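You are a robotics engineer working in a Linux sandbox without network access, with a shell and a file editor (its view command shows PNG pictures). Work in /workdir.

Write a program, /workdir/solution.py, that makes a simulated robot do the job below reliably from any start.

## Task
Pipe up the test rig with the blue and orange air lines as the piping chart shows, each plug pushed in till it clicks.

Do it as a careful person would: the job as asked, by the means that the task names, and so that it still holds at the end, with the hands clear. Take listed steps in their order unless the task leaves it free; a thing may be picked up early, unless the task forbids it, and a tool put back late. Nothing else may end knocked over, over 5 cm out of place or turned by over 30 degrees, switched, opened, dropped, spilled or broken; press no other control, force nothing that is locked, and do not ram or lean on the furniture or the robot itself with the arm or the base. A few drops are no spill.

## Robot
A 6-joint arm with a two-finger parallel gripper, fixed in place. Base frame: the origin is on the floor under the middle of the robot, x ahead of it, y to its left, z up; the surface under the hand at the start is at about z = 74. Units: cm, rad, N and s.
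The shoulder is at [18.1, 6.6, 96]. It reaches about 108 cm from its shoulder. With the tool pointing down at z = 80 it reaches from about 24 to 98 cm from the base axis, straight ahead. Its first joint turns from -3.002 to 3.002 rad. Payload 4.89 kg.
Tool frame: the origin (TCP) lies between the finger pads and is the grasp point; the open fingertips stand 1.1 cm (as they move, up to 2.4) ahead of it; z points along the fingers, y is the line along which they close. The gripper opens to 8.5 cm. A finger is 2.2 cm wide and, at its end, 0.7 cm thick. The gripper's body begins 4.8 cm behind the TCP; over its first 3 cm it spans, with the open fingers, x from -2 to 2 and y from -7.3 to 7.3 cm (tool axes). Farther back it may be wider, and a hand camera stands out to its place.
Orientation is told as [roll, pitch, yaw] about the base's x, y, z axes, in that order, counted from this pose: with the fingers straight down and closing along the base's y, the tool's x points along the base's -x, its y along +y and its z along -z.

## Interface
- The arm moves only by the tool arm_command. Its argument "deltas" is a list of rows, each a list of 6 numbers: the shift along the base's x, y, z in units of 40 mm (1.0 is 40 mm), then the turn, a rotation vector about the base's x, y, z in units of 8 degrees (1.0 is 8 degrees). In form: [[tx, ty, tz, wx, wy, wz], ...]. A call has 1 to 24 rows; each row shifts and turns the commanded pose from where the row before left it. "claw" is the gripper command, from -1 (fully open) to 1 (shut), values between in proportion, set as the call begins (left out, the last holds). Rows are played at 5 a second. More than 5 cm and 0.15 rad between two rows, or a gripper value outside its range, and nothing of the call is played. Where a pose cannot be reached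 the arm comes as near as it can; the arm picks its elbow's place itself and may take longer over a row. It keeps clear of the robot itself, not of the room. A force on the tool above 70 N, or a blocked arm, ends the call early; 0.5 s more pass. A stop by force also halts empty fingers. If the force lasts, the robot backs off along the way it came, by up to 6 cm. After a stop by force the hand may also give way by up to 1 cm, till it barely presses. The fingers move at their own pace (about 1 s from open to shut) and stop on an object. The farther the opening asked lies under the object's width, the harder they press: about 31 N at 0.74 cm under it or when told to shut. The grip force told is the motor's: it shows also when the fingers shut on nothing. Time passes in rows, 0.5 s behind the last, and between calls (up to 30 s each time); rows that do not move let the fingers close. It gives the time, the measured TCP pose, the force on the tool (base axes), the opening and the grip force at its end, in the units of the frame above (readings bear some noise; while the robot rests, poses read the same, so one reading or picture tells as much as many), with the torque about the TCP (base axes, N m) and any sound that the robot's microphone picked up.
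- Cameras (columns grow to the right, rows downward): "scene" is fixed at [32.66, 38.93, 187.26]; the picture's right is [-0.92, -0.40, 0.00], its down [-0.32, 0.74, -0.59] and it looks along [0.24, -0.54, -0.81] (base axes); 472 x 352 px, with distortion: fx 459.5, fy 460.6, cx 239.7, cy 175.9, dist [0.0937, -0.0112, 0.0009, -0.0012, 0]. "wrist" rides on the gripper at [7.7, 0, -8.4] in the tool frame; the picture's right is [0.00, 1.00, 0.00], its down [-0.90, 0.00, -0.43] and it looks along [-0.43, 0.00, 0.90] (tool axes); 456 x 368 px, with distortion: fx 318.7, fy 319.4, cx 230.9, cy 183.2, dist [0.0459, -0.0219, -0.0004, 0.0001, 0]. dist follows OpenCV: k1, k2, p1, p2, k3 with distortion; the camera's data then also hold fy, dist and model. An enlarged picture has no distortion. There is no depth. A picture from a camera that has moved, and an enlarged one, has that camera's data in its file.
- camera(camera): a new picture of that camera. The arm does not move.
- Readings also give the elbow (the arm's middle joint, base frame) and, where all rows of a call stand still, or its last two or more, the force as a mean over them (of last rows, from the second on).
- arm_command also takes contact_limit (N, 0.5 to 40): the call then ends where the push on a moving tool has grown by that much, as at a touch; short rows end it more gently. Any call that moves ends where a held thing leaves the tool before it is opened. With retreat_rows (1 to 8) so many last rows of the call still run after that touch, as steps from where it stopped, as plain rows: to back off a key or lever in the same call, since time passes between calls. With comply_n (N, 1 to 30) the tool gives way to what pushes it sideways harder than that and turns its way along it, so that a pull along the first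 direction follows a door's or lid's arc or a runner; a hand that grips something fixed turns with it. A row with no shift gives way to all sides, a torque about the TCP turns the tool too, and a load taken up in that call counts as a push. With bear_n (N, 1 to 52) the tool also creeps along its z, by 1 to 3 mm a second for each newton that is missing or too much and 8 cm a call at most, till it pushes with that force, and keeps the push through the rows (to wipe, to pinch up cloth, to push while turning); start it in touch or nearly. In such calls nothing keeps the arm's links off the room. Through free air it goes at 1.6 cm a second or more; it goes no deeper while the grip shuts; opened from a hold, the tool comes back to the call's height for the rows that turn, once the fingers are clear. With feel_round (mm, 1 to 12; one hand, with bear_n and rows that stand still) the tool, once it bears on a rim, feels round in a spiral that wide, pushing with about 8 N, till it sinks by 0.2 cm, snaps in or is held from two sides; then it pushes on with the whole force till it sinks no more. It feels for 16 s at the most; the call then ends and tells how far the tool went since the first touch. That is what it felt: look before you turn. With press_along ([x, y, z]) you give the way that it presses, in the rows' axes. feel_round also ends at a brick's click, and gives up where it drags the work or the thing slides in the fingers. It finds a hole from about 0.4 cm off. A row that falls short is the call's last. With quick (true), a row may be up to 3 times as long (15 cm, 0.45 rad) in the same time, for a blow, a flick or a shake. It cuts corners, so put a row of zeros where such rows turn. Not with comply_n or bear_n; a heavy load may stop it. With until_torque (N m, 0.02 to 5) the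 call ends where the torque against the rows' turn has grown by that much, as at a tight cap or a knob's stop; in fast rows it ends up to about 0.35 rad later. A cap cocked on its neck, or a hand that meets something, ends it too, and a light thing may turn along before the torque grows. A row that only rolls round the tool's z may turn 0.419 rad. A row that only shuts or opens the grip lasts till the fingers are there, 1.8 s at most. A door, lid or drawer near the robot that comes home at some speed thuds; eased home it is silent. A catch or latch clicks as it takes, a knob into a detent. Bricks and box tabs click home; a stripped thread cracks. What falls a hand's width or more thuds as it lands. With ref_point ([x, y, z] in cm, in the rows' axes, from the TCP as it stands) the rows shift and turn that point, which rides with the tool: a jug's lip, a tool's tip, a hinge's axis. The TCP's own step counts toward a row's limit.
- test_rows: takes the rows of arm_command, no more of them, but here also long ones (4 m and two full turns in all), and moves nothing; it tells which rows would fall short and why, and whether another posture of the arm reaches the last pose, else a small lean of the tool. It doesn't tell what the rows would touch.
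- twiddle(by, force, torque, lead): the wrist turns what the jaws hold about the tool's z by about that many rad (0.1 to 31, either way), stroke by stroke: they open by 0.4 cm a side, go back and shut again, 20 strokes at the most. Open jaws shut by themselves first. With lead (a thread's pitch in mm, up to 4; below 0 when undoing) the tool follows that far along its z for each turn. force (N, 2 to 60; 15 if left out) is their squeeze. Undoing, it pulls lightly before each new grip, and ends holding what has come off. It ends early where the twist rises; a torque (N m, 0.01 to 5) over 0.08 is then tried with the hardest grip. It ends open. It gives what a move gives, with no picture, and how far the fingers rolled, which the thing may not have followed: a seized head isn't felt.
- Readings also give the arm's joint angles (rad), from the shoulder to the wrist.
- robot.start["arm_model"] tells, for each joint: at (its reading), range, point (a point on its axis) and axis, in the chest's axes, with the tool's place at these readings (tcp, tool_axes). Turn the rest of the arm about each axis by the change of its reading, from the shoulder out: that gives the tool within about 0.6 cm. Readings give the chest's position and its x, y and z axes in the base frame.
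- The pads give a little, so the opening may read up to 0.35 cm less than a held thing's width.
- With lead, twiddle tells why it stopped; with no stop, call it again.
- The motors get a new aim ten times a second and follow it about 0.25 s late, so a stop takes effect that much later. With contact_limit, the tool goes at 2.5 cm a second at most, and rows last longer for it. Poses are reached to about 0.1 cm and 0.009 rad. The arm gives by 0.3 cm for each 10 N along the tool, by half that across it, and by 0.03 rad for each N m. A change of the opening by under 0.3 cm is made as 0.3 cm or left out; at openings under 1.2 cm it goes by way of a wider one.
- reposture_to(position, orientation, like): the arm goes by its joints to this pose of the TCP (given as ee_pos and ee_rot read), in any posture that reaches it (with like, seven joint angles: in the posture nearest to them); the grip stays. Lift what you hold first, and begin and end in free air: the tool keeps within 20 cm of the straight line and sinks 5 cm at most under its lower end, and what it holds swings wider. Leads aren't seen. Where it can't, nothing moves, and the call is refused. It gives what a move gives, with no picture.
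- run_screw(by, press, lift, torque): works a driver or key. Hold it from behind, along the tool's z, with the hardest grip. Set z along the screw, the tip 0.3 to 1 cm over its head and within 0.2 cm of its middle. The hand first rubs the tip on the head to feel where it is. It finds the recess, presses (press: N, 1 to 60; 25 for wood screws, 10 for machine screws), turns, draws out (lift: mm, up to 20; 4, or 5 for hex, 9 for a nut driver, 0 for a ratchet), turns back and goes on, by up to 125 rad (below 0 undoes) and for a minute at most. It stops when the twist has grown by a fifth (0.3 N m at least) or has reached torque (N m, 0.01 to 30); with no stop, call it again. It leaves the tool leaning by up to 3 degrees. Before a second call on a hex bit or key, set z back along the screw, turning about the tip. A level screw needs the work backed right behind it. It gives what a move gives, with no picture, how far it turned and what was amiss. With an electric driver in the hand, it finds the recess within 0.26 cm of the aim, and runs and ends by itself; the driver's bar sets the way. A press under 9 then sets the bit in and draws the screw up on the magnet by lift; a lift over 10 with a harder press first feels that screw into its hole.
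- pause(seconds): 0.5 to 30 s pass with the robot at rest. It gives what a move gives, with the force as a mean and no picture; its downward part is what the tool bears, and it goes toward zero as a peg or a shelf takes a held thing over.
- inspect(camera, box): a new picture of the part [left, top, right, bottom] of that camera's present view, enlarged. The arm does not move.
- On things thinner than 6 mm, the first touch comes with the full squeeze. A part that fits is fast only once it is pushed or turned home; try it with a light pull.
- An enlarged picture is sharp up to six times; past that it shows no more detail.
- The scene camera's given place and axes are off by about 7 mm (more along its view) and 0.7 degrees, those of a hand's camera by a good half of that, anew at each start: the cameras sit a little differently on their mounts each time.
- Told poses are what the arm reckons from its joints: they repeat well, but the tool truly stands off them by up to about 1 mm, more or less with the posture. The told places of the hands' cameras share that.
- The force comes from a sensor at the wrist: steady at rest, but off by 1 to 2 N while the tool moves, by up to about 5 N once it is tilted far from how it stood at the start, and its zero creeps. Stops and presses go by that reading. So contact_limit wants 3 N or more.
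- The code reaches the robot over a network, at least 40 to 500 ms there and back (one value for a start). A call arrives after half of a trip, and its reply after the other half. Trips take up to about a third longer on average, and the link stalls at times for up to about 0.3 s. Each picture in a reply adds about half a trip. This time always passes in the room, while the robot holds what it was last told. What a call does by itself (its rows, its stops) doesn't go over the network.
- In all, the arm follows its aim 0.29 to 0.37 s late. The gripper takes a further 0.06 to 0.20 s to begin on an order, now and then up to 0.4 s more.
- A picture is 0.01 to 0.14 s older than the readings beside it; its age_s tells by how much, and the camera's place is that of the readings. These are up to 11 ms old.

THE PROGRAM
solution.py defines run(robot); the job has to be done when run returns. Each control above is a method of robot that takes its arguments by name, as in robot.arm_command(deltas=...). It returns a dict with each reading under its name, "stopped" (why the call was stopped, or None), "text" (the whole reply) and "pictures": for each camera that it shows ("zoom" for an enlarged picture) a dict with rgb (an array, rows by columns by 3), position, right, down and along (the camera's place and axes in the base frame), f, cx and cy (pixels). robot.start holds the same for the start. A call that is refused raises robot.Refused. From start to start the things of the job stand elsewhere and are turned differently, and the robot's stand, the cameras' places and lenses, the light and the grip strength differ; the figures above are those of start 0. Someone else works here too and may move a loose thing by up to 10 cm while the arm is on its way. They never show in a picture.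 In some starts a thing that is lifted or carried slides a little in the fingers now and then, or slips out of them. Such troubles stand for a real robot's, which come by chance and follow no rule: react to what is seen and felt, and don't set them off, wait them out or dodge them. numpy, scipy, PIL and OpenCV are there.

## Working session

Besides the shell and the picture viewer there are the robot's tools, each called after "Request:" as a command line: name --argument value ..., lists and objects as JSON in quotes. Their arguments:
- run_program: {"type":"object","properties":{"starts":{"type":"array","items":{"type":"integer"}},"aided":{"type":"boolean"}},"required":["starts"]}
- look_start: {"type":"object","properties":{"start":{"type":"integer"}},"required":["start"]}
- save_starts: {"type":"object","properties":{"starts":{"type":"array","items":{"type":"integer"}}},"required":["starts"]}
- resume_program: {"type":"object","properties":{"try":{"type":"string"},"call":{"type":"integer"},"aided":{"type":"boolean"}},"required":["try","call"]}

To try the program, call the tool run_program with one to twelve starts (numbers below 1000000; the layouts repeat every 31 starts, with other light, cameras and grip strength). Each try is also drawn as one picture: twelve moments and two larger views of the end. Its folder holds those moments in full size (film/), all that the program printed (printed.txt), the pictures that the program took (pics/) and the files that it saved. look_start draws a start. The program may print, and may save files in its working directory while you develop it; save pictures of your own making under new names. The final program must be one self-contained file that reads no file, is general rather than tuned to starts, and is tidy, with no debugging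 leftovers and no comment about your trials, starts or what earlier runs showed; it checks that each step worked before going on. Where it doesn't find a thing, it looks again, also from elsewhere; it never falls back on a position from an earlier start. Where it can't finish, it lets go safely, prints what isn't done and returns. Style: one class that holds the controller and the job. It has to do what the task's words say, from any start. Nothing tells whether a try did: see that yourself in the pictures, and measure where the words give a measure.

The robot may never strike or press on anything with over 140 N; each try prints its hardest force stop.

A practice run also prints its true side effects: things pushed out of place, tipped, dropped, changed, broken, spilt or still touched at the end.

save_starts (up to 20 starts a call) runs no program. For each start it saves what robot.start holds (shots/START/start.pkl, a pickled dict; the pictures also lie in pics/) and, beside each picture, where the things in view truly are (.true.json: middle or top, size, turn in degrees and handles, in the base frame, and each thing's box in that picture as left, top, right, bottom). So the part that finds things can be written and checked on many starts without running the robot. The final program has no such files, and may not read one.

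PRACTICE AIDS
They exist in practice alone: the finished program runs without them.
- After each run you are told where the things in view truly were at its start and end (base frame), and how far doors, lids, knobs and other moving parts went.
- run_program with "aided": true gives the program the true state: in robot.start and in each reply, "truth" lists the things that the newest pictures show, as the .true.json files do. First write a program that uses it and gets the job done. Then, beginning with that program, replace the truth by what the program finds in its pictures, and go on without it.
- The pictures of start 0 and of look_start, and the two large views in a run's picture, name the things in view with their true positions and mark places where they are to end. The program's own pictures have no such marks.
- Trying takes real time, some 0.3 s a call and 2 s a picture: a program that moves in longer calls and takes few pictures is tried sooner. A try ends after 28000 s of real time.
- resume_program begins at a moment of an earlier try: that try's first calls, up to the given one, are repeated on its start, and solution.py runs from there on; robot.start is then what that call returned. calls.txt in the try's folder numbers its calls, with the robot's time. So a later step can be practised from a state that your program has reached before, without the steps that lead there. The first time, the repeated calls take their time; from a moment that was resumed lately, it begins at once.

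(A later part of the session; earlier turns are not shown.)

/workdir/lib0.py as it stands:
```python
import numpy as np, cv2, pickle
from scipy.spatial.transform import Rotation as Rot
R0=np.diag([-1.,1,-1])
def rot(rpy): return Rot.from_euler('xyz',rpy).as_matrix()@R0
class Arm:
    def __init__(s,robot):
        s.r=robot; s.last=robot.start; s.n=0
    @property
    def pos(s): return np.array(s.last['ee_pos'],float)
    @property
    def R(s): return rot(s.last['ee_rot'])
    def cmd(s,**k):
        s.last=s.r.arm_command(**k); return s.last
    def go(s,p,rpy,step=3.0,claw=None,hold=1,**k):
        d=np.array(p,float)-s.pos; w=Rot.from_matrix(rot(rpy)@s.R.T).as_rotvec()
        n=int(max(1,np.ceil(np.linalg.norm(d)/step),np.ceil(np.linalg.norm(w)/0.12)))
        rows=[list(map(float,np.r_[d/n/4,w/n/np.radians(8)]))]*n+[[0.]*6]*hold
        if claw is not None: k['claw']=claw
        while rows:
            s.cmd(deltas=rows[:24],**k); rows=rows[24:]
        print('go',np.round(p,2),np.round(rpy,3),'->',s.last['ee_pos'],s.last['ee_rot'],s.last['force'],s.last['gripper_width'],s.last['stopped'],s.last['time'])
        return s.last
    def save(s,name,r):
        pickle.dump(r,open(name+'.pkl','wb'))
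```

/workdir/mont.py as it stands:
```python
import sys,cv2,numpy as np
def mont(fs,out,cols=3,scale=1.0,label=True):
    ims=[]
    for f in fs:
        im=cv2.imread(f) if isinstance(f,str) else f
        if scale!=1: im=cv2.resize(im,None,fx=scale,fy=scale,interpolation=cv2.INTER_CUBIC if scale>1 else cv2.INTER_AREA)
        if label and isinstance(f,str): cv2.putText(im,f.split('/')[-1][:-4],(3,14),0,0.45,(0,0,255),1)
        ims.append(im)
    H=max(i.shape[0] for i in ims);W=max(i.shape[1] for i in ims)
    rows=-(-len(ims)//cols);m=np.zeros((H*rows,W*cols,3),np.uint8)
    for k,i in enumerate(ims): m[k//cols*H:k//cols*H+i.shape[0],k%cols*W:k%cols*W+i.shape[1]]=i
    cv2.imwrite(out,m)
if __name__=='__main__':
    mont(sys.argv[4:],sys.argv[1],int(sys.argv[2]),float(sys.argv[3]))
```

View /workdir/v/a.png

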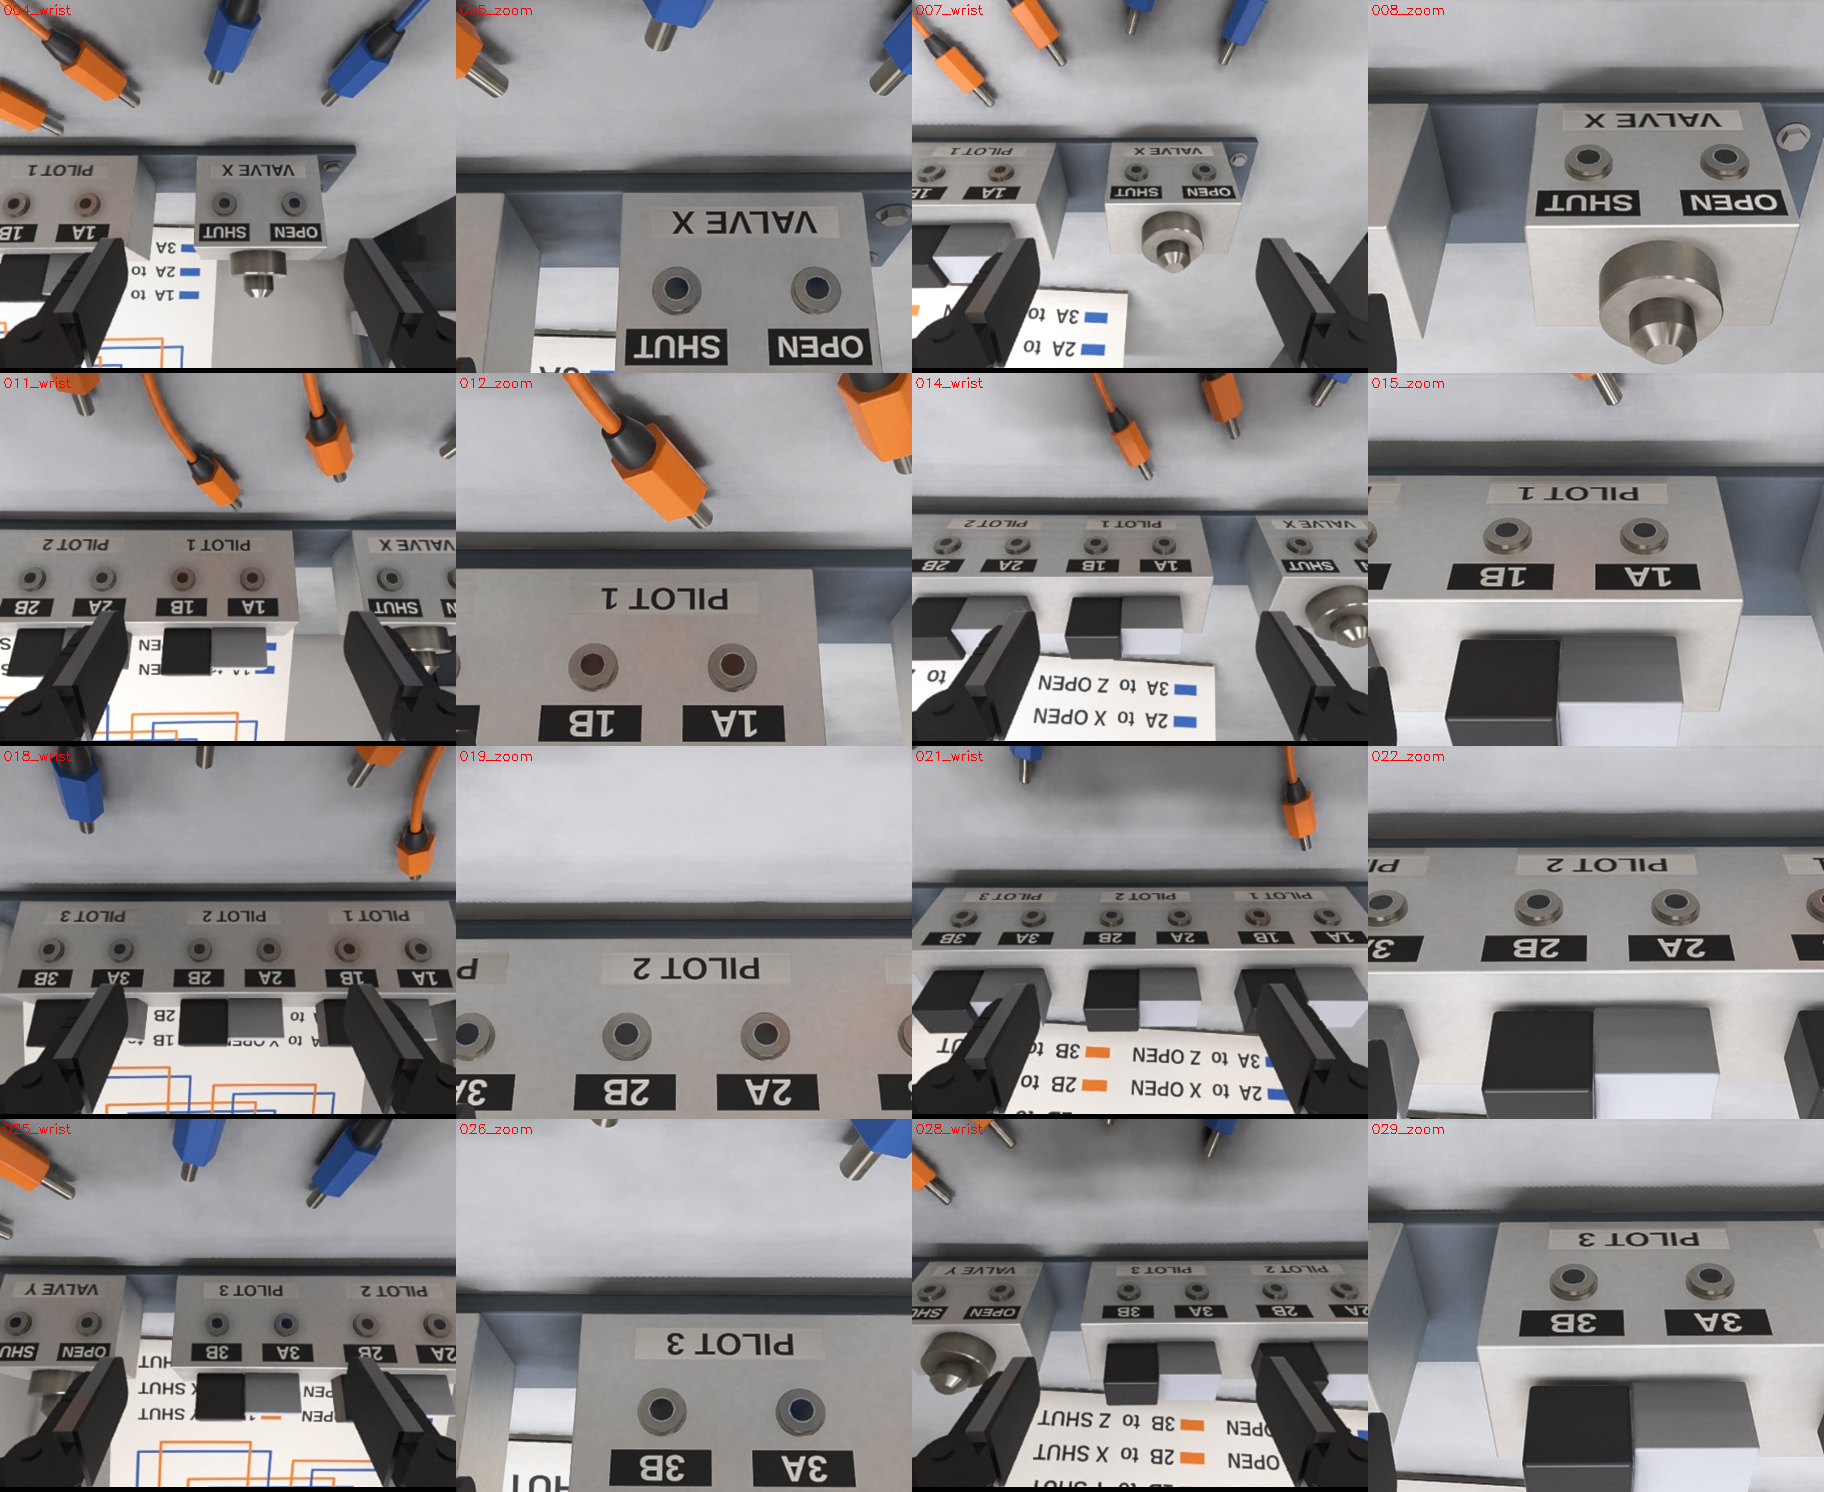

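View /workdir/v/b.png

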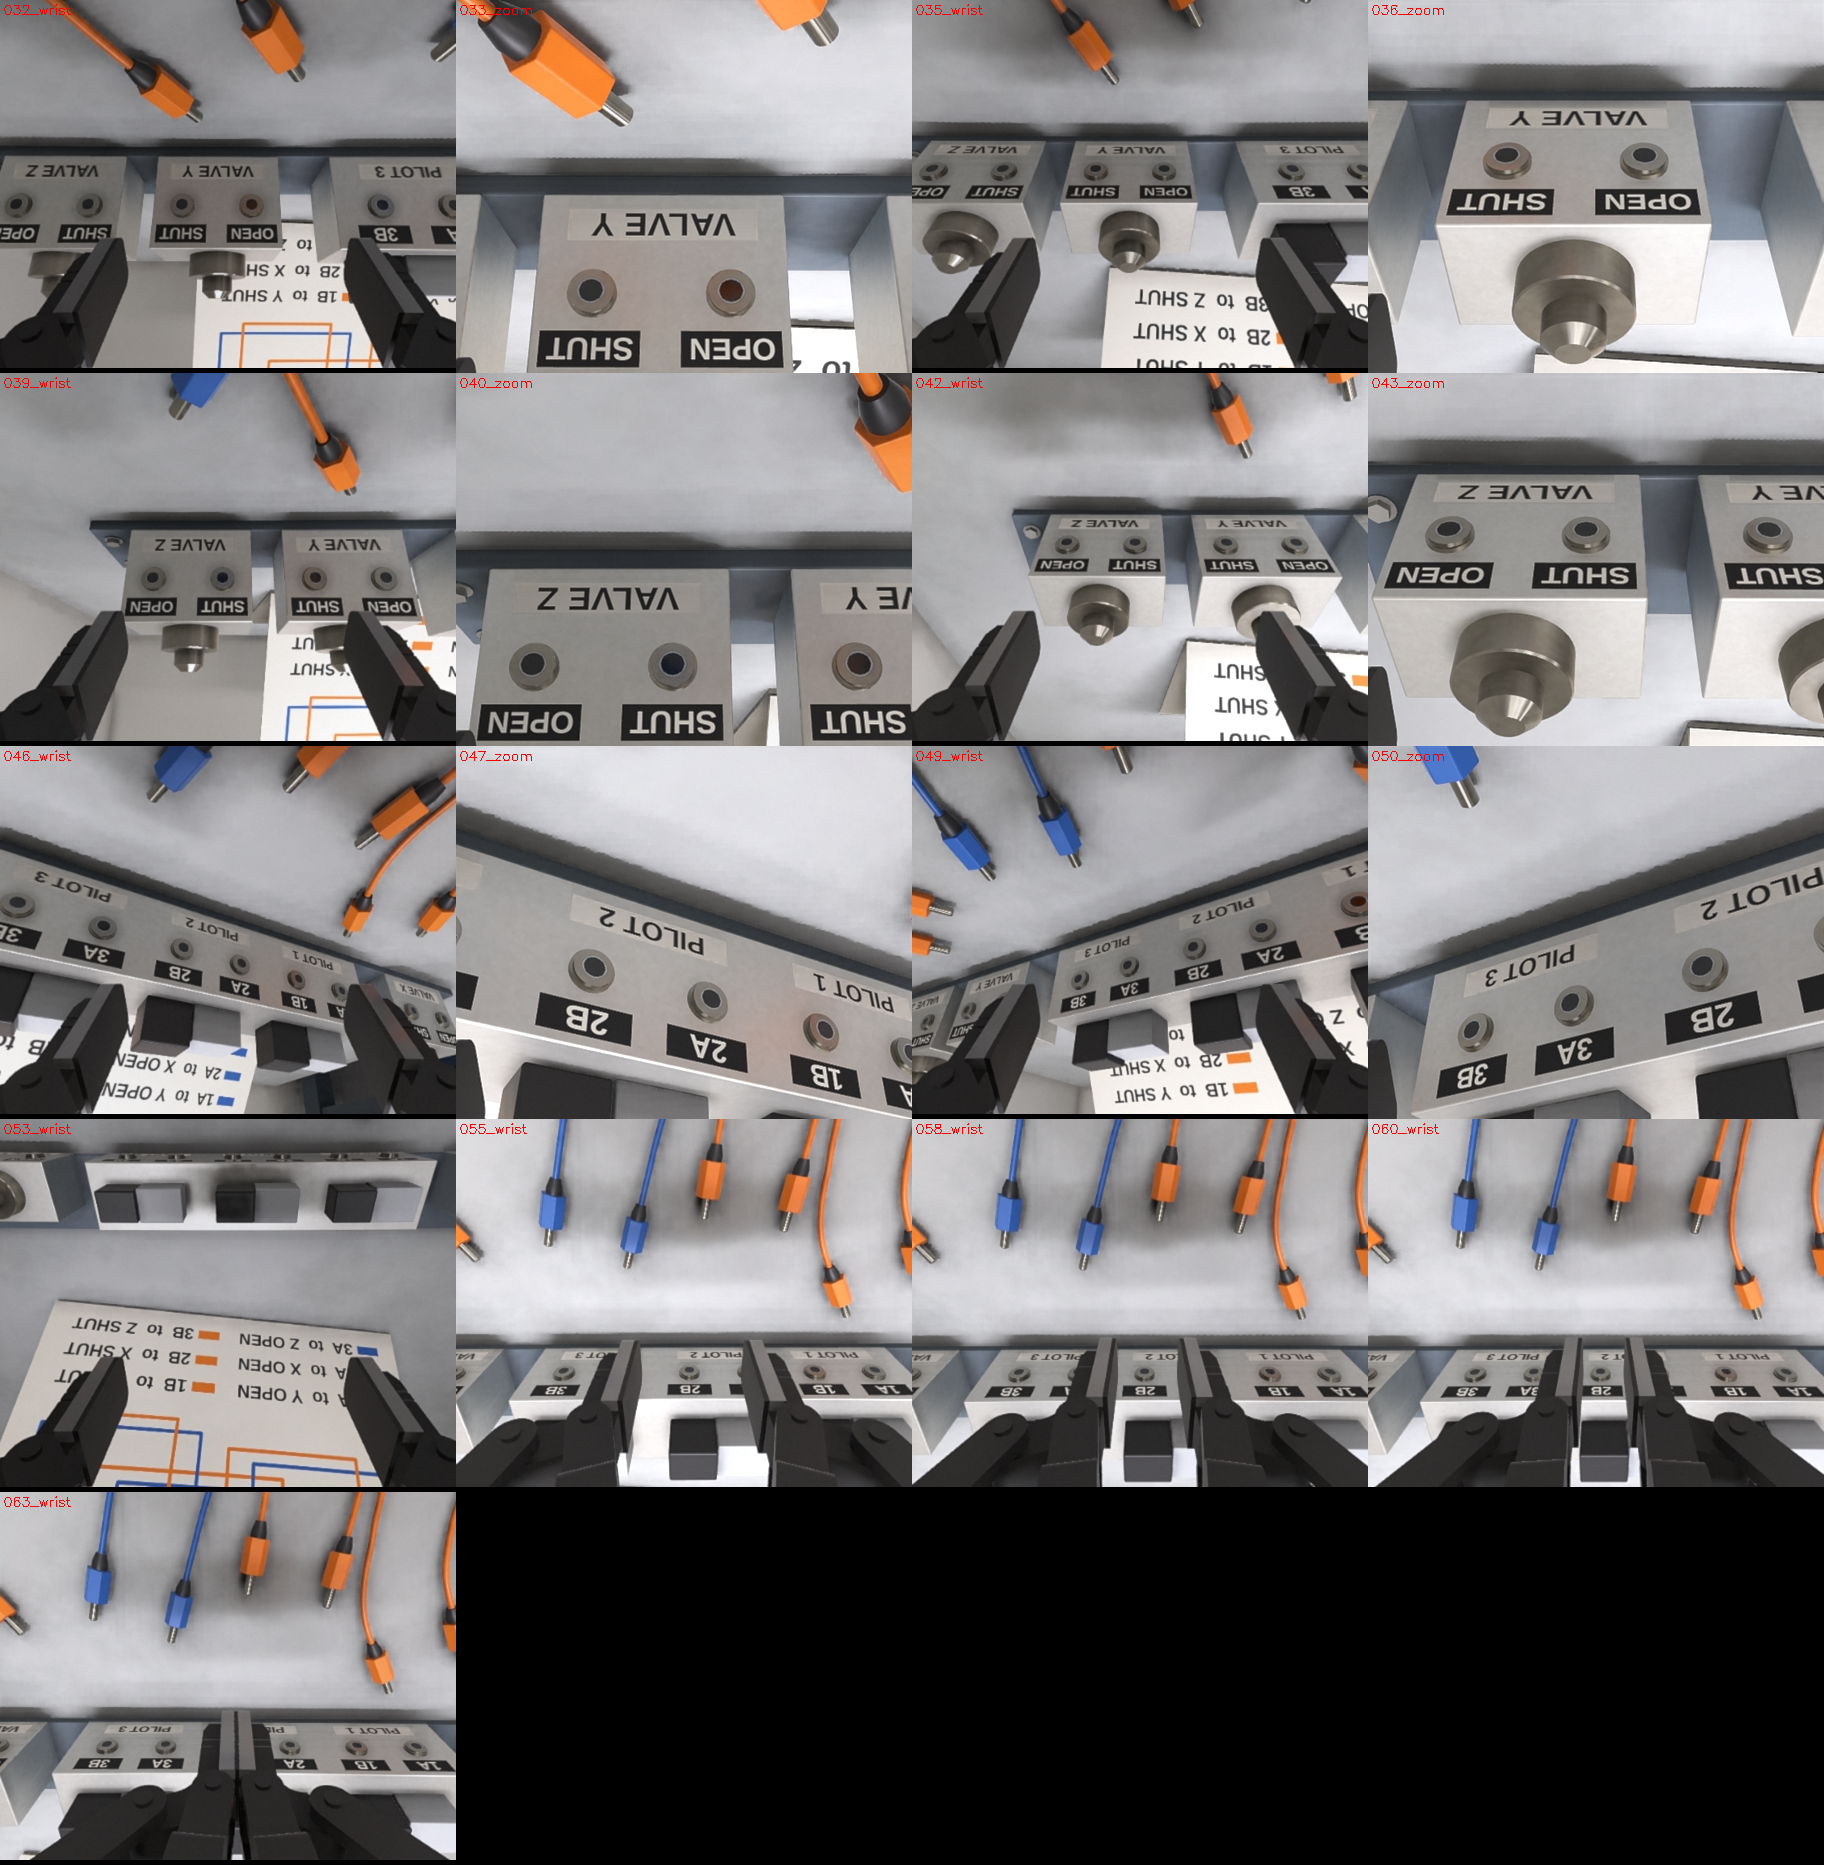

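```bash
cd /workdir; cat > cam.py <<'EOF'
import numpy as np, cv2
from scipy.spatial.transform import Rotation as Rot
class Cam:
    def __init__(s,p):
        s.rgb=p['rgb']; s.c=np.array(p['position'],float)
        M=np.array([p['right'],p['down'],p['along']],float); u,_,vt=np.linalg.svd(M); s.M=u@vt
        s.f=np.array([p['f'],p.get('fy',p['f'])]); s.pp=np.array([p['cx'],p['cy']]); s.d=np.array(p.get('dist',np.zeros(5)),float)
    def fix(s,x):
        import copy; o=copy.copy(s); o.c=s.c+s.M.T@x[:3]; o.M=Rot.from_rotvec(x[3:6]).as_matrix()@s.M; return o
    def proj(s,P):
        q=(np.asarray(P,float)-s.c)@s.M.T; z=np.maximum(q[...,2],1e-3); x=np.clip(q[...,0]/z,-1.3,1.3);y=np.clip(q[...,1]/z,-1.3,1.3)
        r2=x*x+y*y;k1,k2,p1,p2,k3=s.d;g=1+r2*(k1+r2*(k2+r2*k3))
        return np.stack([x*g+2*p1*x*y+p2*(r2+2*x*x),y*g+p1*(r2+2*y*y)+2*p2*x*y],-1)*s.f+s.pp
    def ray(s,uv):
        uv=np.asarray(uv,float);K=np.array([[s.f[0],0,s.pp[0]],[0,s.f[1],s.pp[1]],[0,0,1]])
        n=cv2.undistortPoints(uv.reshape(-1,1,2),K,s.d).reshape(uv.shape)
        return np.concatenate([n,np.ones(n.shape[:-1]+(1,))],-1)@s.M
    def hit(s,uv,axis,val):
        d=s.ray(uv); return s.c+d*((val-s.c[axis])/d[...,axis])[...,None]
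    def warp(s,P,img=None):
        m=s.proj(P).astype(np.float32); return cv2.remap(s.rgb if img is None else img,m[...,0],m[...,1],cv2.INTER_LINEAR)
def tri(cams,uvs):
    A=np.zeros((3,3));b=np.zeros(3)
    for c,uv in zip(cams,uvs):
        d=c.ray(uv);d/=np.linalg.norm(d);Q=np.eye(3)-np.outer(d,d);A+=Q;b+=Q@c.c
    return np.linalg.solve(A,b)
def pic(r): return list(r['pictures'].values())[0]
EOF
python3 -c "
from cam import *
import pickle
S=pickle.load(open('runs/005_start0/survey.pkl','rb'))
C=[Cam(pic(r)) for a,r in S]
print(tri([C[1],C[3]],[(676-456,289),(1588-1368,157)]))
print(tri([C[1],C[3]],[(816-456,289),(1724-1368,157)]))
print(tri([C[1],C[3]],[(727-456,365),(1640-1368,216)]))
print(tri([C[21],C[23]],[(532-456,664-373),(1448-1368,530-373)]))
ys=np.arange(2,-62,-0.035);zs=np.arange(85,73.5,-0.035)
Y,Z=np.meshgrid(ys,zs)
ims=[]
for k in (0,4,8,12,16,20):
    ims.append(C[k].warp(np.stack([Y*0+77.6,Y,Z],-1)))
cv2.imwrite('v/a.png',np.vstack(ims)[...,::-1])
"
```

```text
[74.54037489 -8.40924061 78.18295457]
[74.55840594 -4.33849696 78.17770333]
[74.86120181 -6.95025322 80.34227588]
[ 74.64323477 -60.61557609  78.1192167 ]
```

View /workdir/v/a.png

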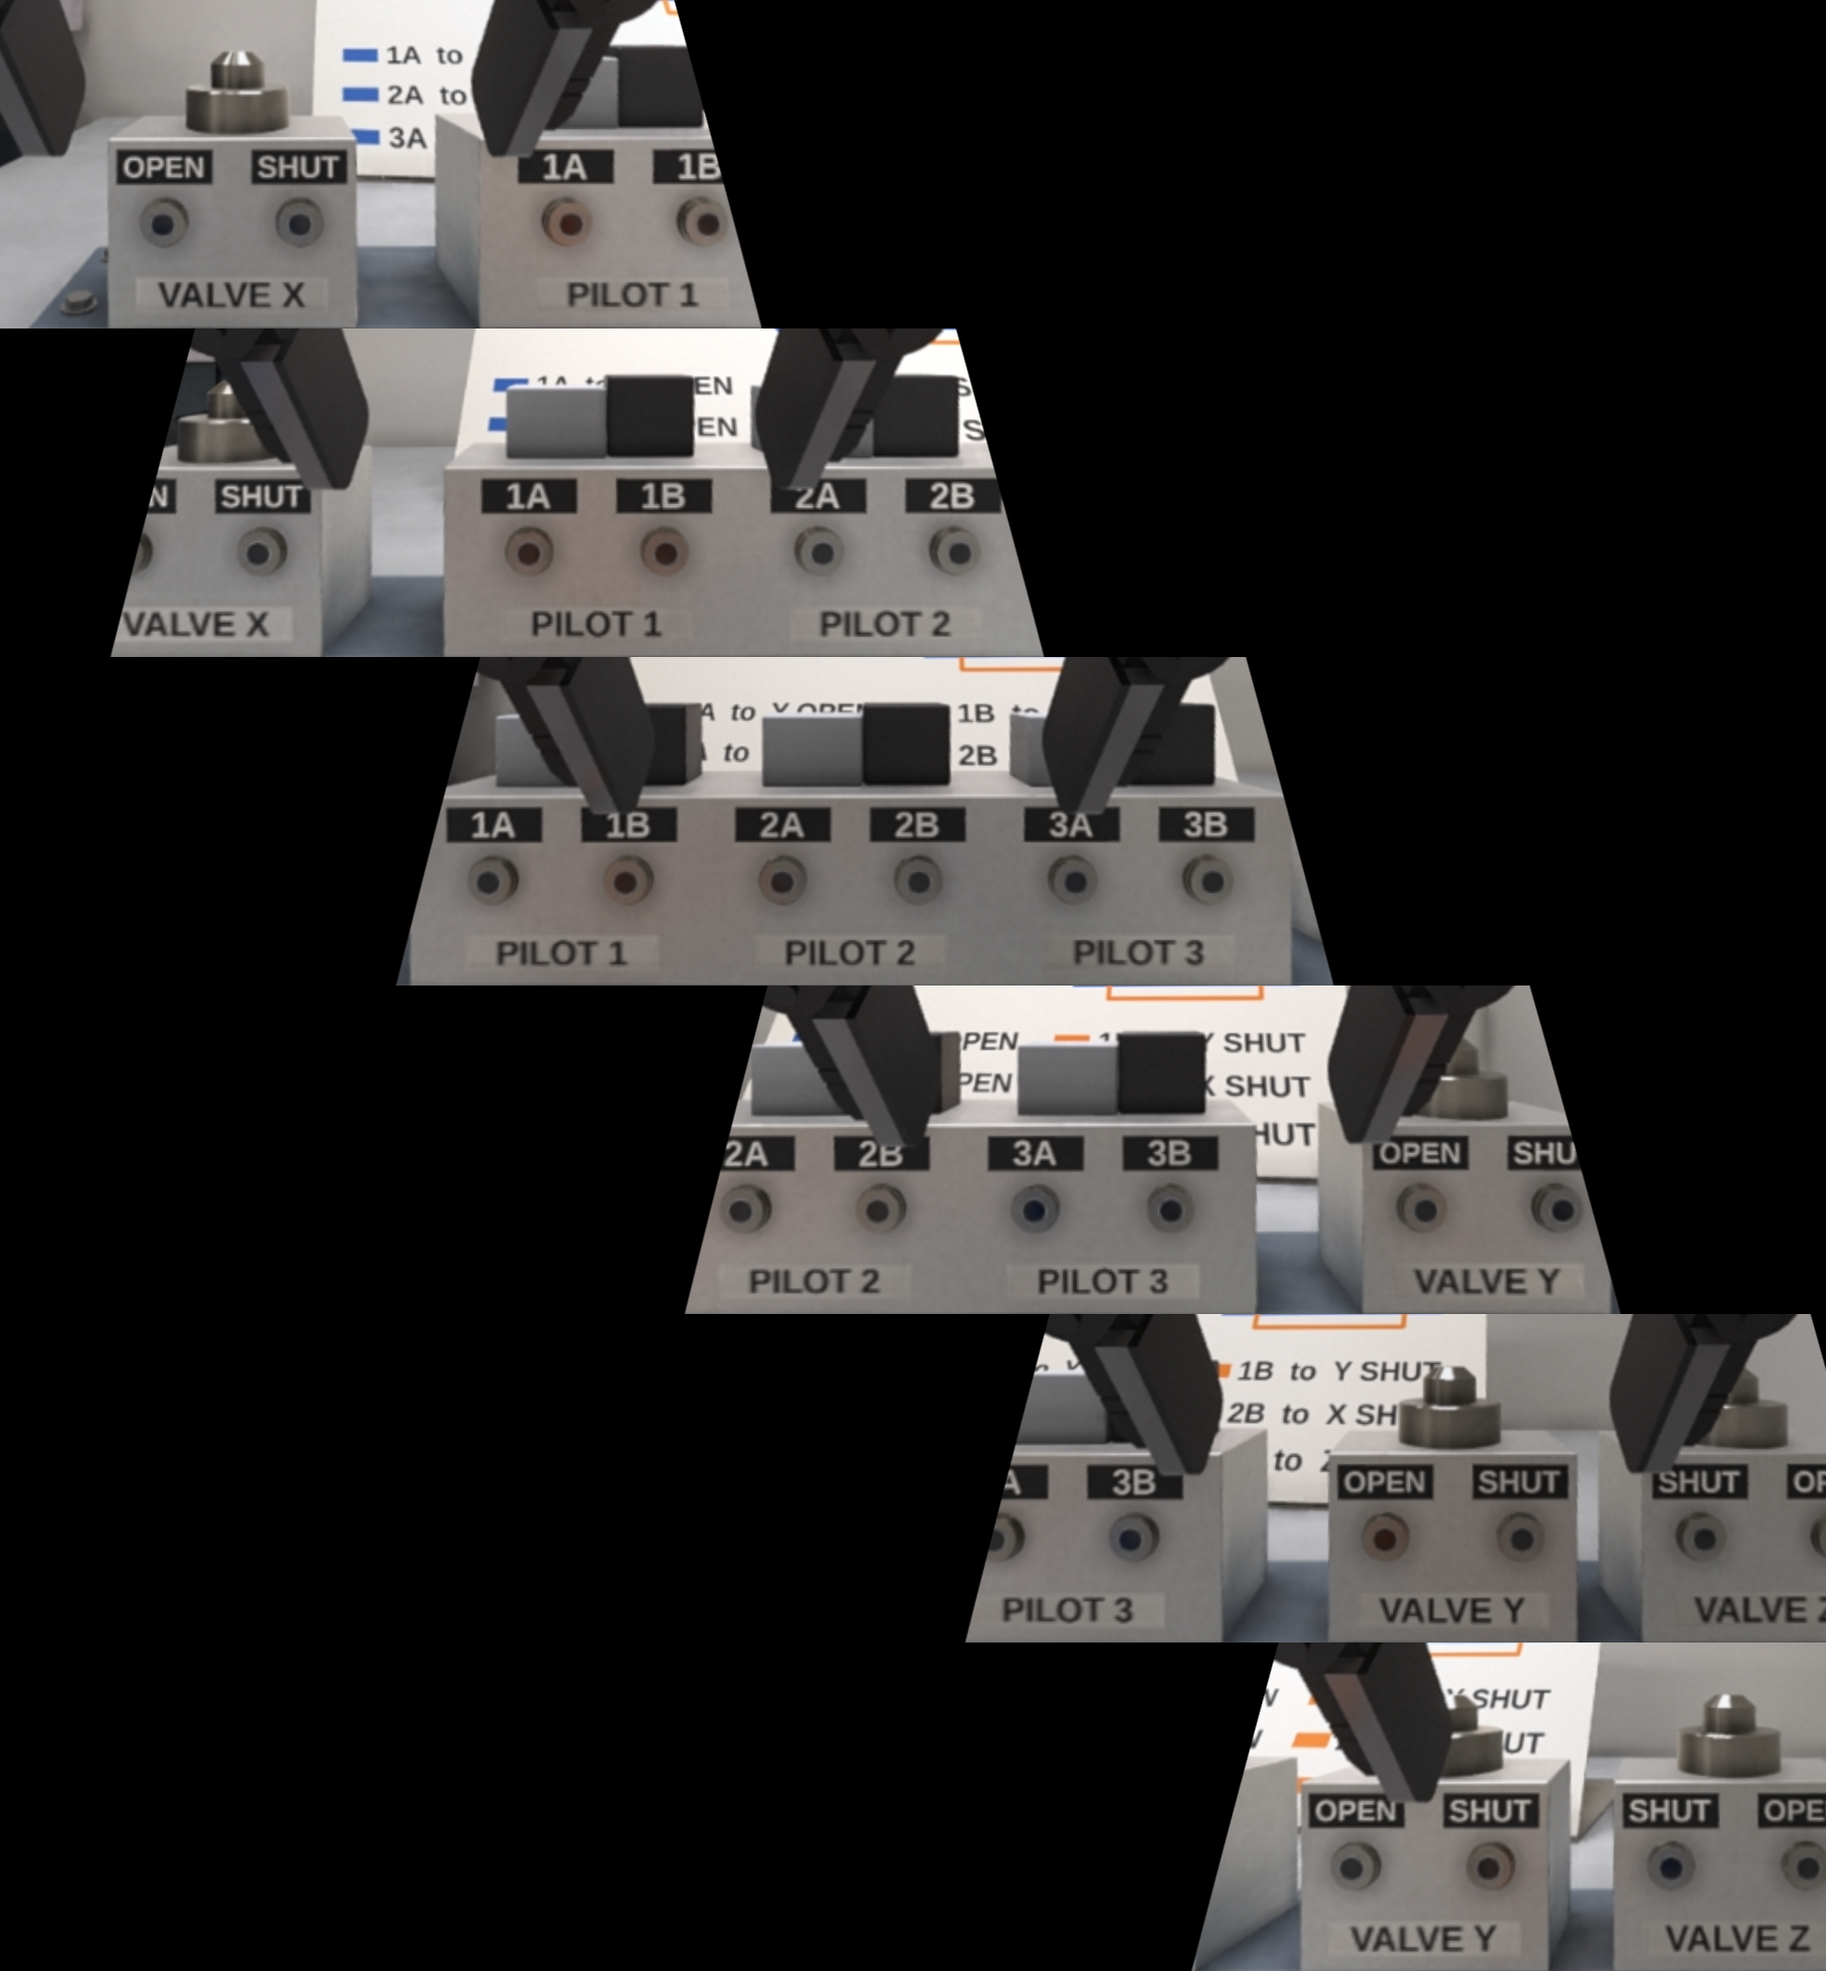

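```bash
cd /workdir; cat > geo.py <<'EOF'
from cam import *
import pickle
from scipy.optimize import least_squares
from scipy import ndimage as ndi
S=pickle.load(open('runs/005_start0/survey.pkl','rb'))
C=[Cam(pic(r)) for a,r in S][:28]
py=np.array([-4.3,-8.4,-16.4,-20.4,-25.1,-29.1,-33.8,-37.8,-46.3,-50.3,-56.4,-60.4])
X=74.9;ZL=79.8;ZP=78.2
res=0.02
def patch(c,x,y,z,w,h):
    u=np.arange(-w,w+1e-9,res);v=np.arange(-h,h+1e-9,res);U,V=np.meshgrid(u,v)
    P=np.stack([U*0+x,y+U,z+V],-1);uv=c.proj(P);H,W=c.rgb.shape[:2]
    if uv.min()<1 or uv[...,0].max()>W-2 or uv[...,1].max()>H-2: return None
    return c.warp(P,c.rgb.astype(np.float32).mean(2)),u,v
def edge(p,x,sign):
    g=sign*ndi.gaussian_filter1d(p,2,order=1);i=np.argmax(g[1:-1])+1
    return x[i]+res*0.5*(g[i-1]-g[i+1])/(g[i-1]-2*g[i]+g[i+1]),g[i]
obs=[]
for k,c in enumerate(C):
    for j,y in enumerate(py):
        r=patch(c,X,y,ZL,1.95,1.0)
        if r is None: continue
        p,u,v=r
        lo,hi=np.percentile(p,[10,80]);m=ndi.binary_fill_holes(ndi.binary_closing(p<(lo+hi)/2,iterations=2))
        L,n=ndi.label(m)
        if n==0: continue
        b=L==1+np.argmax(ndi.sum(m,L,range(1,n+1)));ii,jj=np.nonzero(b)
        w=np.ptp(jj)*res;h=np.ptp(ii)*res
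        if not(2.6<w<3.1 and .85<h<1.2 and b.sum()*res*res>0.88*w*h): continue
        cu,cv=u[jj].mean(),v[ii].mean()
        pr=p[np.abs(v-cv)<0.35].mean(0);pc=p[:,np.abs(u-cu)<1.2].mean(1)
        def e(pr,x,x0,s): m=np.abs(x-x0)<0.13; g=s*ndi.gaussian_filter1d(pr,1.5,order=1)[m]; g=np.clip(g-0.5*g.max(),0,None); return (g*x[m]).sum()/g.sum()
        u0,u1=e(pr,u,cu-w/2,-1),e(pr,u,cu+w/2,1);v0,v1=e(pc,v,cv-h/2,-1),e(pc,v,cv+h/2,1)
        um,vm=(u0+u1)/2,(v0+v1)/2
        for a,b_,uu,vv in((-1,0,u0,vm),(1,0,u1,vm),(0,-1,um,v0),(0,1,um,v1)):
            obs.append((k,j,0,a,b_,c.proj([X,y+uu,ZL+vv])))
        r=patch(c,X-0.3,y+um,ZL+vm-1.65,0.7,0.7)
        if r is None or k%2==0: continue
        p,u,v=r;U,V=np.meshgrid(np.arange(-22,23)*res,np.arange(-22,23)*res);rr=np.hypot(U,V)
        T=(np.clip((rr-0.31)/0.04,-1,1)).astype(np.float32)
        sc=cv2.matchTemplate(p,T,cv2.TM_CCOEFF_NORMED);i,jx=np.unravel_index(sc.argmax(),sc.shape)
        if sc.max()>0.6: obs.append((k,j,1,0,0,c.proj([X-0.3,y+um+u[jx+22],ZL+vm-1.65+v[i+22]])))
print(len(obs))
def model(x):
    out=[]
    cs=[c.fix(x[:6]) for c in C]
    X0,yaw,zl,zp,dx,hw,hh,dy=x[6:14];Y=x[14:]
    for k,j,t,a,b,uv in obs:
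        P=[X0+yaw*(Y[j]+30)-dx*t,Y[j]+a*hw+dy*t,zp if t else zl+b*hh]
        out.append((cs[k].proj(P)-uv)/cs[k].f*np.linalg.norm(P-cs[k].c)*100)
    return np.r_[np.ravel(out),x[:3]*1,x[3:6]*50]
x0=np.r_[np.zeros(6),X,0,ZL,ZP,0.3,1.4,0.5,0,py]
r=least_squares(model,x0,loss='soft_l1',f_scale=2)
np.set_printoptions(precision=4,suppress=True)
print(r.x[:6],r.x[6:14],r.x[14:]-r.x[14:].mean(),np.diff(r.x[14:]),r.x[14:].mean());print('rms (0.1mm)',np.sqrt(np.mean(r.fun**2)))
f=r.fun[:-6].reshape(-1,2);K=np.array([o[0] for o in obs])
for k in range(len(C)): 
    if (K==k).any(): print(k,(K==k).sum(),f[K==k].mean(0),f[K==k].std(0))
EOF
python3 geo.py
```

```text
165/workdir/geo.py:32: RuntimeWarning: invalid value encountered in scalar divide
  def e(pr,x,x0,s): m=np.abs(x-x0)<0.13; g=s*ndi.gaussian_filter1d(pr,1.5,order=1)[m]; g=np.clip(g-0.5*g.max(),0,None); return (g*x[m]).sum()/g.sum()
Traceback (most recent call last):
  File "/workdir/geo.py", line 53, in <module>
    r=least_squares(model,x0,loss='soft_l1',f_scale=2)
ValueError: Residuals are not finite in the initial point.
```

```bash
cd /workdir; sed -i 's/^print(len(obs))/obs=[o for o in obs if np.isfinite(o[5]).all()];print(len(obs))/' geo.py; python3 geo.py 2>&1 | tail -40
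```

```text
/workdir/geo.py:32: RuntimeWarning: invalid value encountered in scalar divide
  def e(pr,x,x0,s): m=np.abs(x-x0)<0.13; g=s*ndi.gaussian_filter1d(pr,1.5,order=1)[m]; g=np.clip(g-0.5*g.max(),0,None); return (g*x[m]).sum()/g.sum()
150
[-0.1255 -0.18   -0.3816 -0.0001 -0.002   0.0002] [74.7428 -0.0003 79.6676 77.9431  0.2807  1.4706  0.5375 -0.006 ] [ 28.187   23.9956  15.7064  11.5285   6.7476   2.6244  -2.0736  -1.6301
 -14.2815 -18.4405 -24.0769 -28.2869] [ -4.1914  -8.2891  -4.1779  -4.781   -4.1232  -4.698    0.4435 -12.6513
  -4.159   -5.6364  -4.2101] -32.513390550718476
rms (0.1mm) 4.228918715794274
0 8 [-1.6301 -1.8212] [0.967  0.4143]
2 12 [0.7181 0.5242] [1.1792 0.3672]
3 10 [-0.353  -0.6008] [1.2077 0.2256]
4 8 [-1.2083  0.7616] [0.3916 0.2611]
6 16 [1.9586 0.6863] [0.9374 0.392 ]
7 10 [ 0.7561 -0.2774] [1.276  0.6965]
8 4 [-11.6453  -0.3951] [10.6546  0.2152]
10 5 [-11.1234  -0.4194] [12.2424  0.168 ]
11 5 [-9.5149 -2.2466] [9.8069 0.264 ]
14 4 [-1.0494  1.3762] [0.7657 0.5277]
16 8 [-0.4794  0.5637] [2.0621 0.3725]
18 12 [-0.1798 -0.504 ] [1.3878 0.3436]
19 6 [ 0.5294 -1.2692] [1.2925 0.7491]
20 4 [-0.6829  0.7277] [1.022 0.157]
22 10 [1.1891 0.9397] [1.768  0.6384]
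23 5 [-0.0339 -0.1786] [1.2787 0.1872]
24 13 [0.4398 1.3758] [9.3329 2.4106]
25 10 [-1.0575 -1.1906] [6.6505 1.6061]
```

```bash
cd /workdir; python3 - <<'EOF'
s=open('geo.py').read()
s=s.replace("py=np.array([-4.3,-8.4,-16.4,-20.4,-25.1,-29.1,-33.8,-37.8,-46.3,-50.3,-56.4,-60.4])","py=np.array([28.2,24,15.7,11.5,6.8,2.6,-2.1,-6.3,-14.3,-18.5,-24.1,-28.3])-32.51\nC=[c.fix(np.array([-0.1255,-0.18,-0.3816,-0.0001,-0.002,0.0002])) for c in C]")
s=s.replace("X=74.9;ZL=79.8;ZP=78.2","X=74.74;ZL=79.67;ZP=77.95").replace("ZL+vm-1.65","ZL+vm-1.72").replace("1.95,1.0)","1.8,0.8)").replace("[10,80]","[10,90]").replace("2.6<w<3.1","2.8<w<3.1").replace("<0.13","<0.1")
open('geo.py','w').write(s)
EOF
python3 geo.py 2>&1 | tail -40
```

```text
265
[-0.1019  0.1955 -0.072  -0.0073 -0.0003 -0.0008] [74.7626 -0.0002 79.7361 78.0525  0.3276  1.4868  0.5404  0.0039] [ 28.6323  24.4407  16.1432  11.9492   7.1459   2.954   -1.8461  -6.037
 -13.8431 -18.0448 -23.6412 -27.8531] [-4.1916 -8.2975 -4.194  -4.8032 -4.1919 -4.8001 -4.1908 -7.8062 -4.2017
 -5.5964 -4.2119] -33.05048304517806
rms (0.1mm) 1.15967848667557
0 8 [-1.4029 -1.4166] [0.3268 0.5397]
2 12 [1.1149 0.858 ] [0.5114 0.5286]
3 10 [ 0.1083 -0.4795] [0.4209 0.3775]
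4 8 [-1.9207  1.4152] [0.5554 0.4757]
6 16 [1.0772 0.7374] [0.8558 0.4422]
7 10 [ 0.0369 -0.2517] [0.4617 0.5487]
8 12 [-1.936   0.5631] [1.6795 0.4639]
10 20 [ 0.286  -1.0783] [0.6417 0.3928]
11 10 [-1.342  -2.0908] [0.5019 0.6239]
12 8 [-0.1984  0.7474] [0.5426 0.3562]
14 16 [0.0693 1.7618] [0.742  0.4105]
15 10 [-0.8294 -0.06  ] [0.706  0.5385]
16 8 [-0.3209  1.1348] [0.6491 0.354 ]
18 16 [ 0.2371 -0.4149] [0.2618 0.4414]
19 10 [-0.2227 -1.5534] [0.4769 0.5989]
20 8 [-0.0413  0.9232] [0.8581 0.4468]
22 16 [0.3097 0.7598] [0.6354 0.3425]
23 5 [-0.3564 -0.2245] [0.3733 0.5631]
24 16 [0.5506 0.6634] [0.8263 0.6605]
25 15 [-0.479 -1.48 ] [0.5287 0.9314]
26 16 [1.506  0.4431] [0.4705 0.5732]
27 15 [-0.0644 -1.8022] [0.3734 0.6051]
```

```bash
cd /workdir; cat lib0.py > solution.py; cat >> solution.py <<'EOF'
def run(robot):
    a=Arm(robot)
    out=[]
    def shot(box=None,cam='wrist'):
        r=robot.camera(camera=cam) if box is None else robot.inspect(camera=cam,box=box)
        out.append((a.last,r))
    yaw=np.radians(-17)
    a.go([65.8,-34,82],[0,0,yaw],claw=0.3,hold=2); shot()
    a.go([65.8,-34,76.6],[0,0,yaw],step=1.5,hold=2,contact_limit=8); shot(); shot([155,190,307,312])
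    r=a.cmd(deltas=[[0]*6]*4,claw=1); print(r['text']); shot([155,190,307,312])
    a.go([65.8,-34,81],[0,0,yaw],hold=2); shot([155,190,307,312])
    a.go([68,-16.91,82],[0,0,0],hold=2); shot(); shot([120,80,340,270],'scene')
    a.go([71.3,-16.91,79.9],[0,0,0],hold=3); shot(); shot([155,190,307,312])
    for i in range(12):
        r=a.cmd(deltas=[[0.05,0,0,0,0,0]]+[[0]*6]*3); print(r['ee_pos'],r['force'],r['torque'],r['gripper_width'],r['stopped'],[l for l in r['text'].split('\n') if 'sound' in l or 'click' in l])
        if abs(r['force'][0])>30 or 'click' in r['text']: print(r['text'],r.keys()); break
    shot([155,190,307,312])
    a.save('survey',out)
EOF
```

```text
(no output)
```

Request:
run_program --starts '[0]' --aided true

```text
start 0: the program ran to its end; ended at 36 s after 26 calls; force stops 0; side effects: rig blue line0 a is still touched; picture: runs/006_start0/film.png
truly, at the start (base frame, cm): blue air line middle [52.9, -33.0, 74.3]; blue line plug middle [65.8, -34.0, 74.7], turned -107.0 degrees; blue line plug middle [64.1, -39.3, 74.7], turned -107.0 degrees; orange air line middle [50.2, -24.0, 74.3]; orange line plug middle [63.1, -23.2, 74.7], turned -99.0 degrees; orange line plug middle [62.2, -28.7, 74.7], turned -99.0 degrees; blue air line middle [54.4, -1.8, 74.3]; blue line plug middle [67.2, -2.9, 74.7], turned -107.0 degrees; blue line plug middle [65.5, -8.2, 74.7], turned -107.0 degrees; orange air line middle [56.7, -18.2, 74.3]; orange line plug middle [67.4, -13.9, 74.7], turned -62.0 degrees; orange line plug middle [70.0, -18.8, 74.7], turned -62.0 degrees; blue air line middle [51.6, -52.0, 74.4]; blue line plug middle [63.5, -57.1, 74.7], turned -123.0 degrees; blue line plug middle [60.1, -61.4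, 74.7], turned -128.0 degrees; orange air line middle [56.7, -55.8, 74.4]
truly, at the end (base frame, cm): blue air line middle [57.7, -24.3, 75.3]; blue line plug middle [72.2, -16.9, 78.0], turned -90.0 degrees; blue line plug middle [64.1, -39.4, 74.7], turned -135.0 degrees; orange air line middle [50.2, -24.0, 74.3]; orange line plug middle [63.1, -23.2, 74.7], turned -99.0 degrees; orange line plug middle [62.2, -28.7, 74.7], turned -99.0 degrees; blue air line middle [54.4, -1.8, 74.3]; blue line plug middle [67.2, -2.9, 74.7], turned -107.0 degrees; blue line plug middle [65.5, -8.2, 74.7], turned -107.0 degrees; orange air line middle [56.7, -18.2, 74.3]; orange line plug middle [67.4, -13.9, 74.7], turned -62.0 degrees; orange line plug middle [70.0, -18.8, 74.7], turned -62.0 degrees; blue line plug middle [63.5, -57.1, 74.7], turned -123.0 degrees; blue line plug middle [60.1, -61.4, 74.7], turned -128.0 degrees; orange air line middle [56.7, -55.8, 74.4]; piping chart middle [103.1, -31.9, 87.3], turned -97.0 degrees
go [ 65.8 -34.   82. ] [ 0.     0.    -0.297] -> [65.77, -33.97, 81.92] [0.002, -0.003, -0.298] [-0.6, 0.4, -0.6] 2.92 None 3.8
go [ 65.8 -34.   76.6] [ 0.     0.    -0.297] -> [65.81, -34.0, 76.65] [-0.003, 0.004, -0.298] [-0.5, 0.8, 0.2] 2.92 None 7.5
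time: 10.4
ee_pos: [65.81, -34.0, 76.66]
ee_rot: [-0.003, 0.004, -0.298]
force: [-0.4, 0.8, 0.0]
mean force: [-0.38, 0.82, 0.08]
torque: [-0.1, -0.04, 0.0]
gripper_width: 1.6
grip_force: 30.4
joint angles: [-0.71, 0.74, 0.0, 1.574, 2.313, 1.576, -0.414]
elbow: [28.2, -18.2, 127.39]
joints allow a turn about the tool's z of: [3.316, -2.618]
chest position: [-0.01, 0.01, 96.0]
chest axes: [[1.0, 0.0, 0.0], [0.0, 1.0, 0.0], [0.0, 0.0, 1.0]]
go [ 65.8 -34.   81. ] [ 0.     0.    -0.297] -> [65.77, -33.96, 80.94] [0.002, -0.004, -0.299] [-0.8, 0.4, -0.9] 1.6 None 12.4
go [ 68.   -16.91  82.  ] [0 0 0] -> [68.05, -16.94, 82.06] [0.004, 0.005, 0.003] [-0.3, -0.7, -0.9] 1.6 None 15.2
go [ 71.3  -16.91  79.9 ] [0 0 0] -> [71.23, -16.93, 79.89] [-0.005, 0.002, 0.003] [-0.6, -0.6, -0.9] 1.6 None 17.6
[71.45, -16.93, 79.89] [0.0, 0.3, -0.4] [-0.05, 0.0, 0.0] 1.6 None []
[71.66, -16.95, 79.91] [-0.6, 0.3, -0.3] [-0.04, -0.08, 0.01] 1.6 None []
[71.88, -16.96, 79.9] [-0.7, 0.4, 0.0] [-0.06, -0.11, 0.0] 1.6 None []
[72.04, -16.91, 79.89] [-0.9, 0.0, -0.8] [-0.01, -0.13, 0.0] 1.6 None []
[72.27, -16.94, 79.9] [-2.4, -0.7, -0.1] [-0.01, -0.04, -0.02] 1.6 None []
[72.28, -16.94, 79.91] [-8.4, 0.1, 1.6] [0.02, 0.07, 0.0] 1.6 None []
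[72.29, -16.94, 79.92] [-15.0, 0.2, 3.4] [0.03, 0.14, -0.01] 1.6 None []
[72.29, -16.93, 79.91] [-18.5, -0.3, 3.0] [-0.01, 0.17, -0.02] 1.6 None []
[72.3, -16.93, 79.92] [-24.5, -0.2, 5.2] [-0.02, 0.29, -0.02] 1.6 None []
[72.31, -16.95, 79.92] [-31.2, 0.3, 6.0] [-0.02, 0.44, -0.02] 1.6 None []
time: 35.1
ee_pos: [72.31, -16.95, 79.92]
ee_rot: [-0.004, 0.024, 0.0]
force: [-31.2, 0.3, 6.0]
mean force: [-31.15, 0.32, 6.08]
torque: [-0.02, 0.44, -0.02]
gripper_width: 1.6
grip_force: 30.5
joint angles: [-0.442, 0.693, 0.0, 1.553, 2.224, 1.585, -0.442]
elbow: [30.79, -11.0, 128.69]
joints allow a turn about the tool's z of: [3.491, -2.618]
chest position: [-0.08, 0.01, 96.02]
chest axes: [[1.0, 0.0, 0.0008], [0.0, 1.0, 0.0], [-0.0008, 0.0, 1.0]] dict_keys(['stopped', 'text', 'time', 'ee_pos', 'ee_rot', 'force', 'mean force', 'torque', 'gripper_width', 'grip_force', 'joint angles', 'elbow', "joints allow a turn about the tool's z of", 'chest position', 'chest axes', 'truth', 'pictures'])
```

```bash
cd /workdir; F=($(ls runs/006_start0/pics/*.png | grep -v 000_)); python3 mont.py v/a.png 4 1 ${F[@]}
```

```text
(no output)
```

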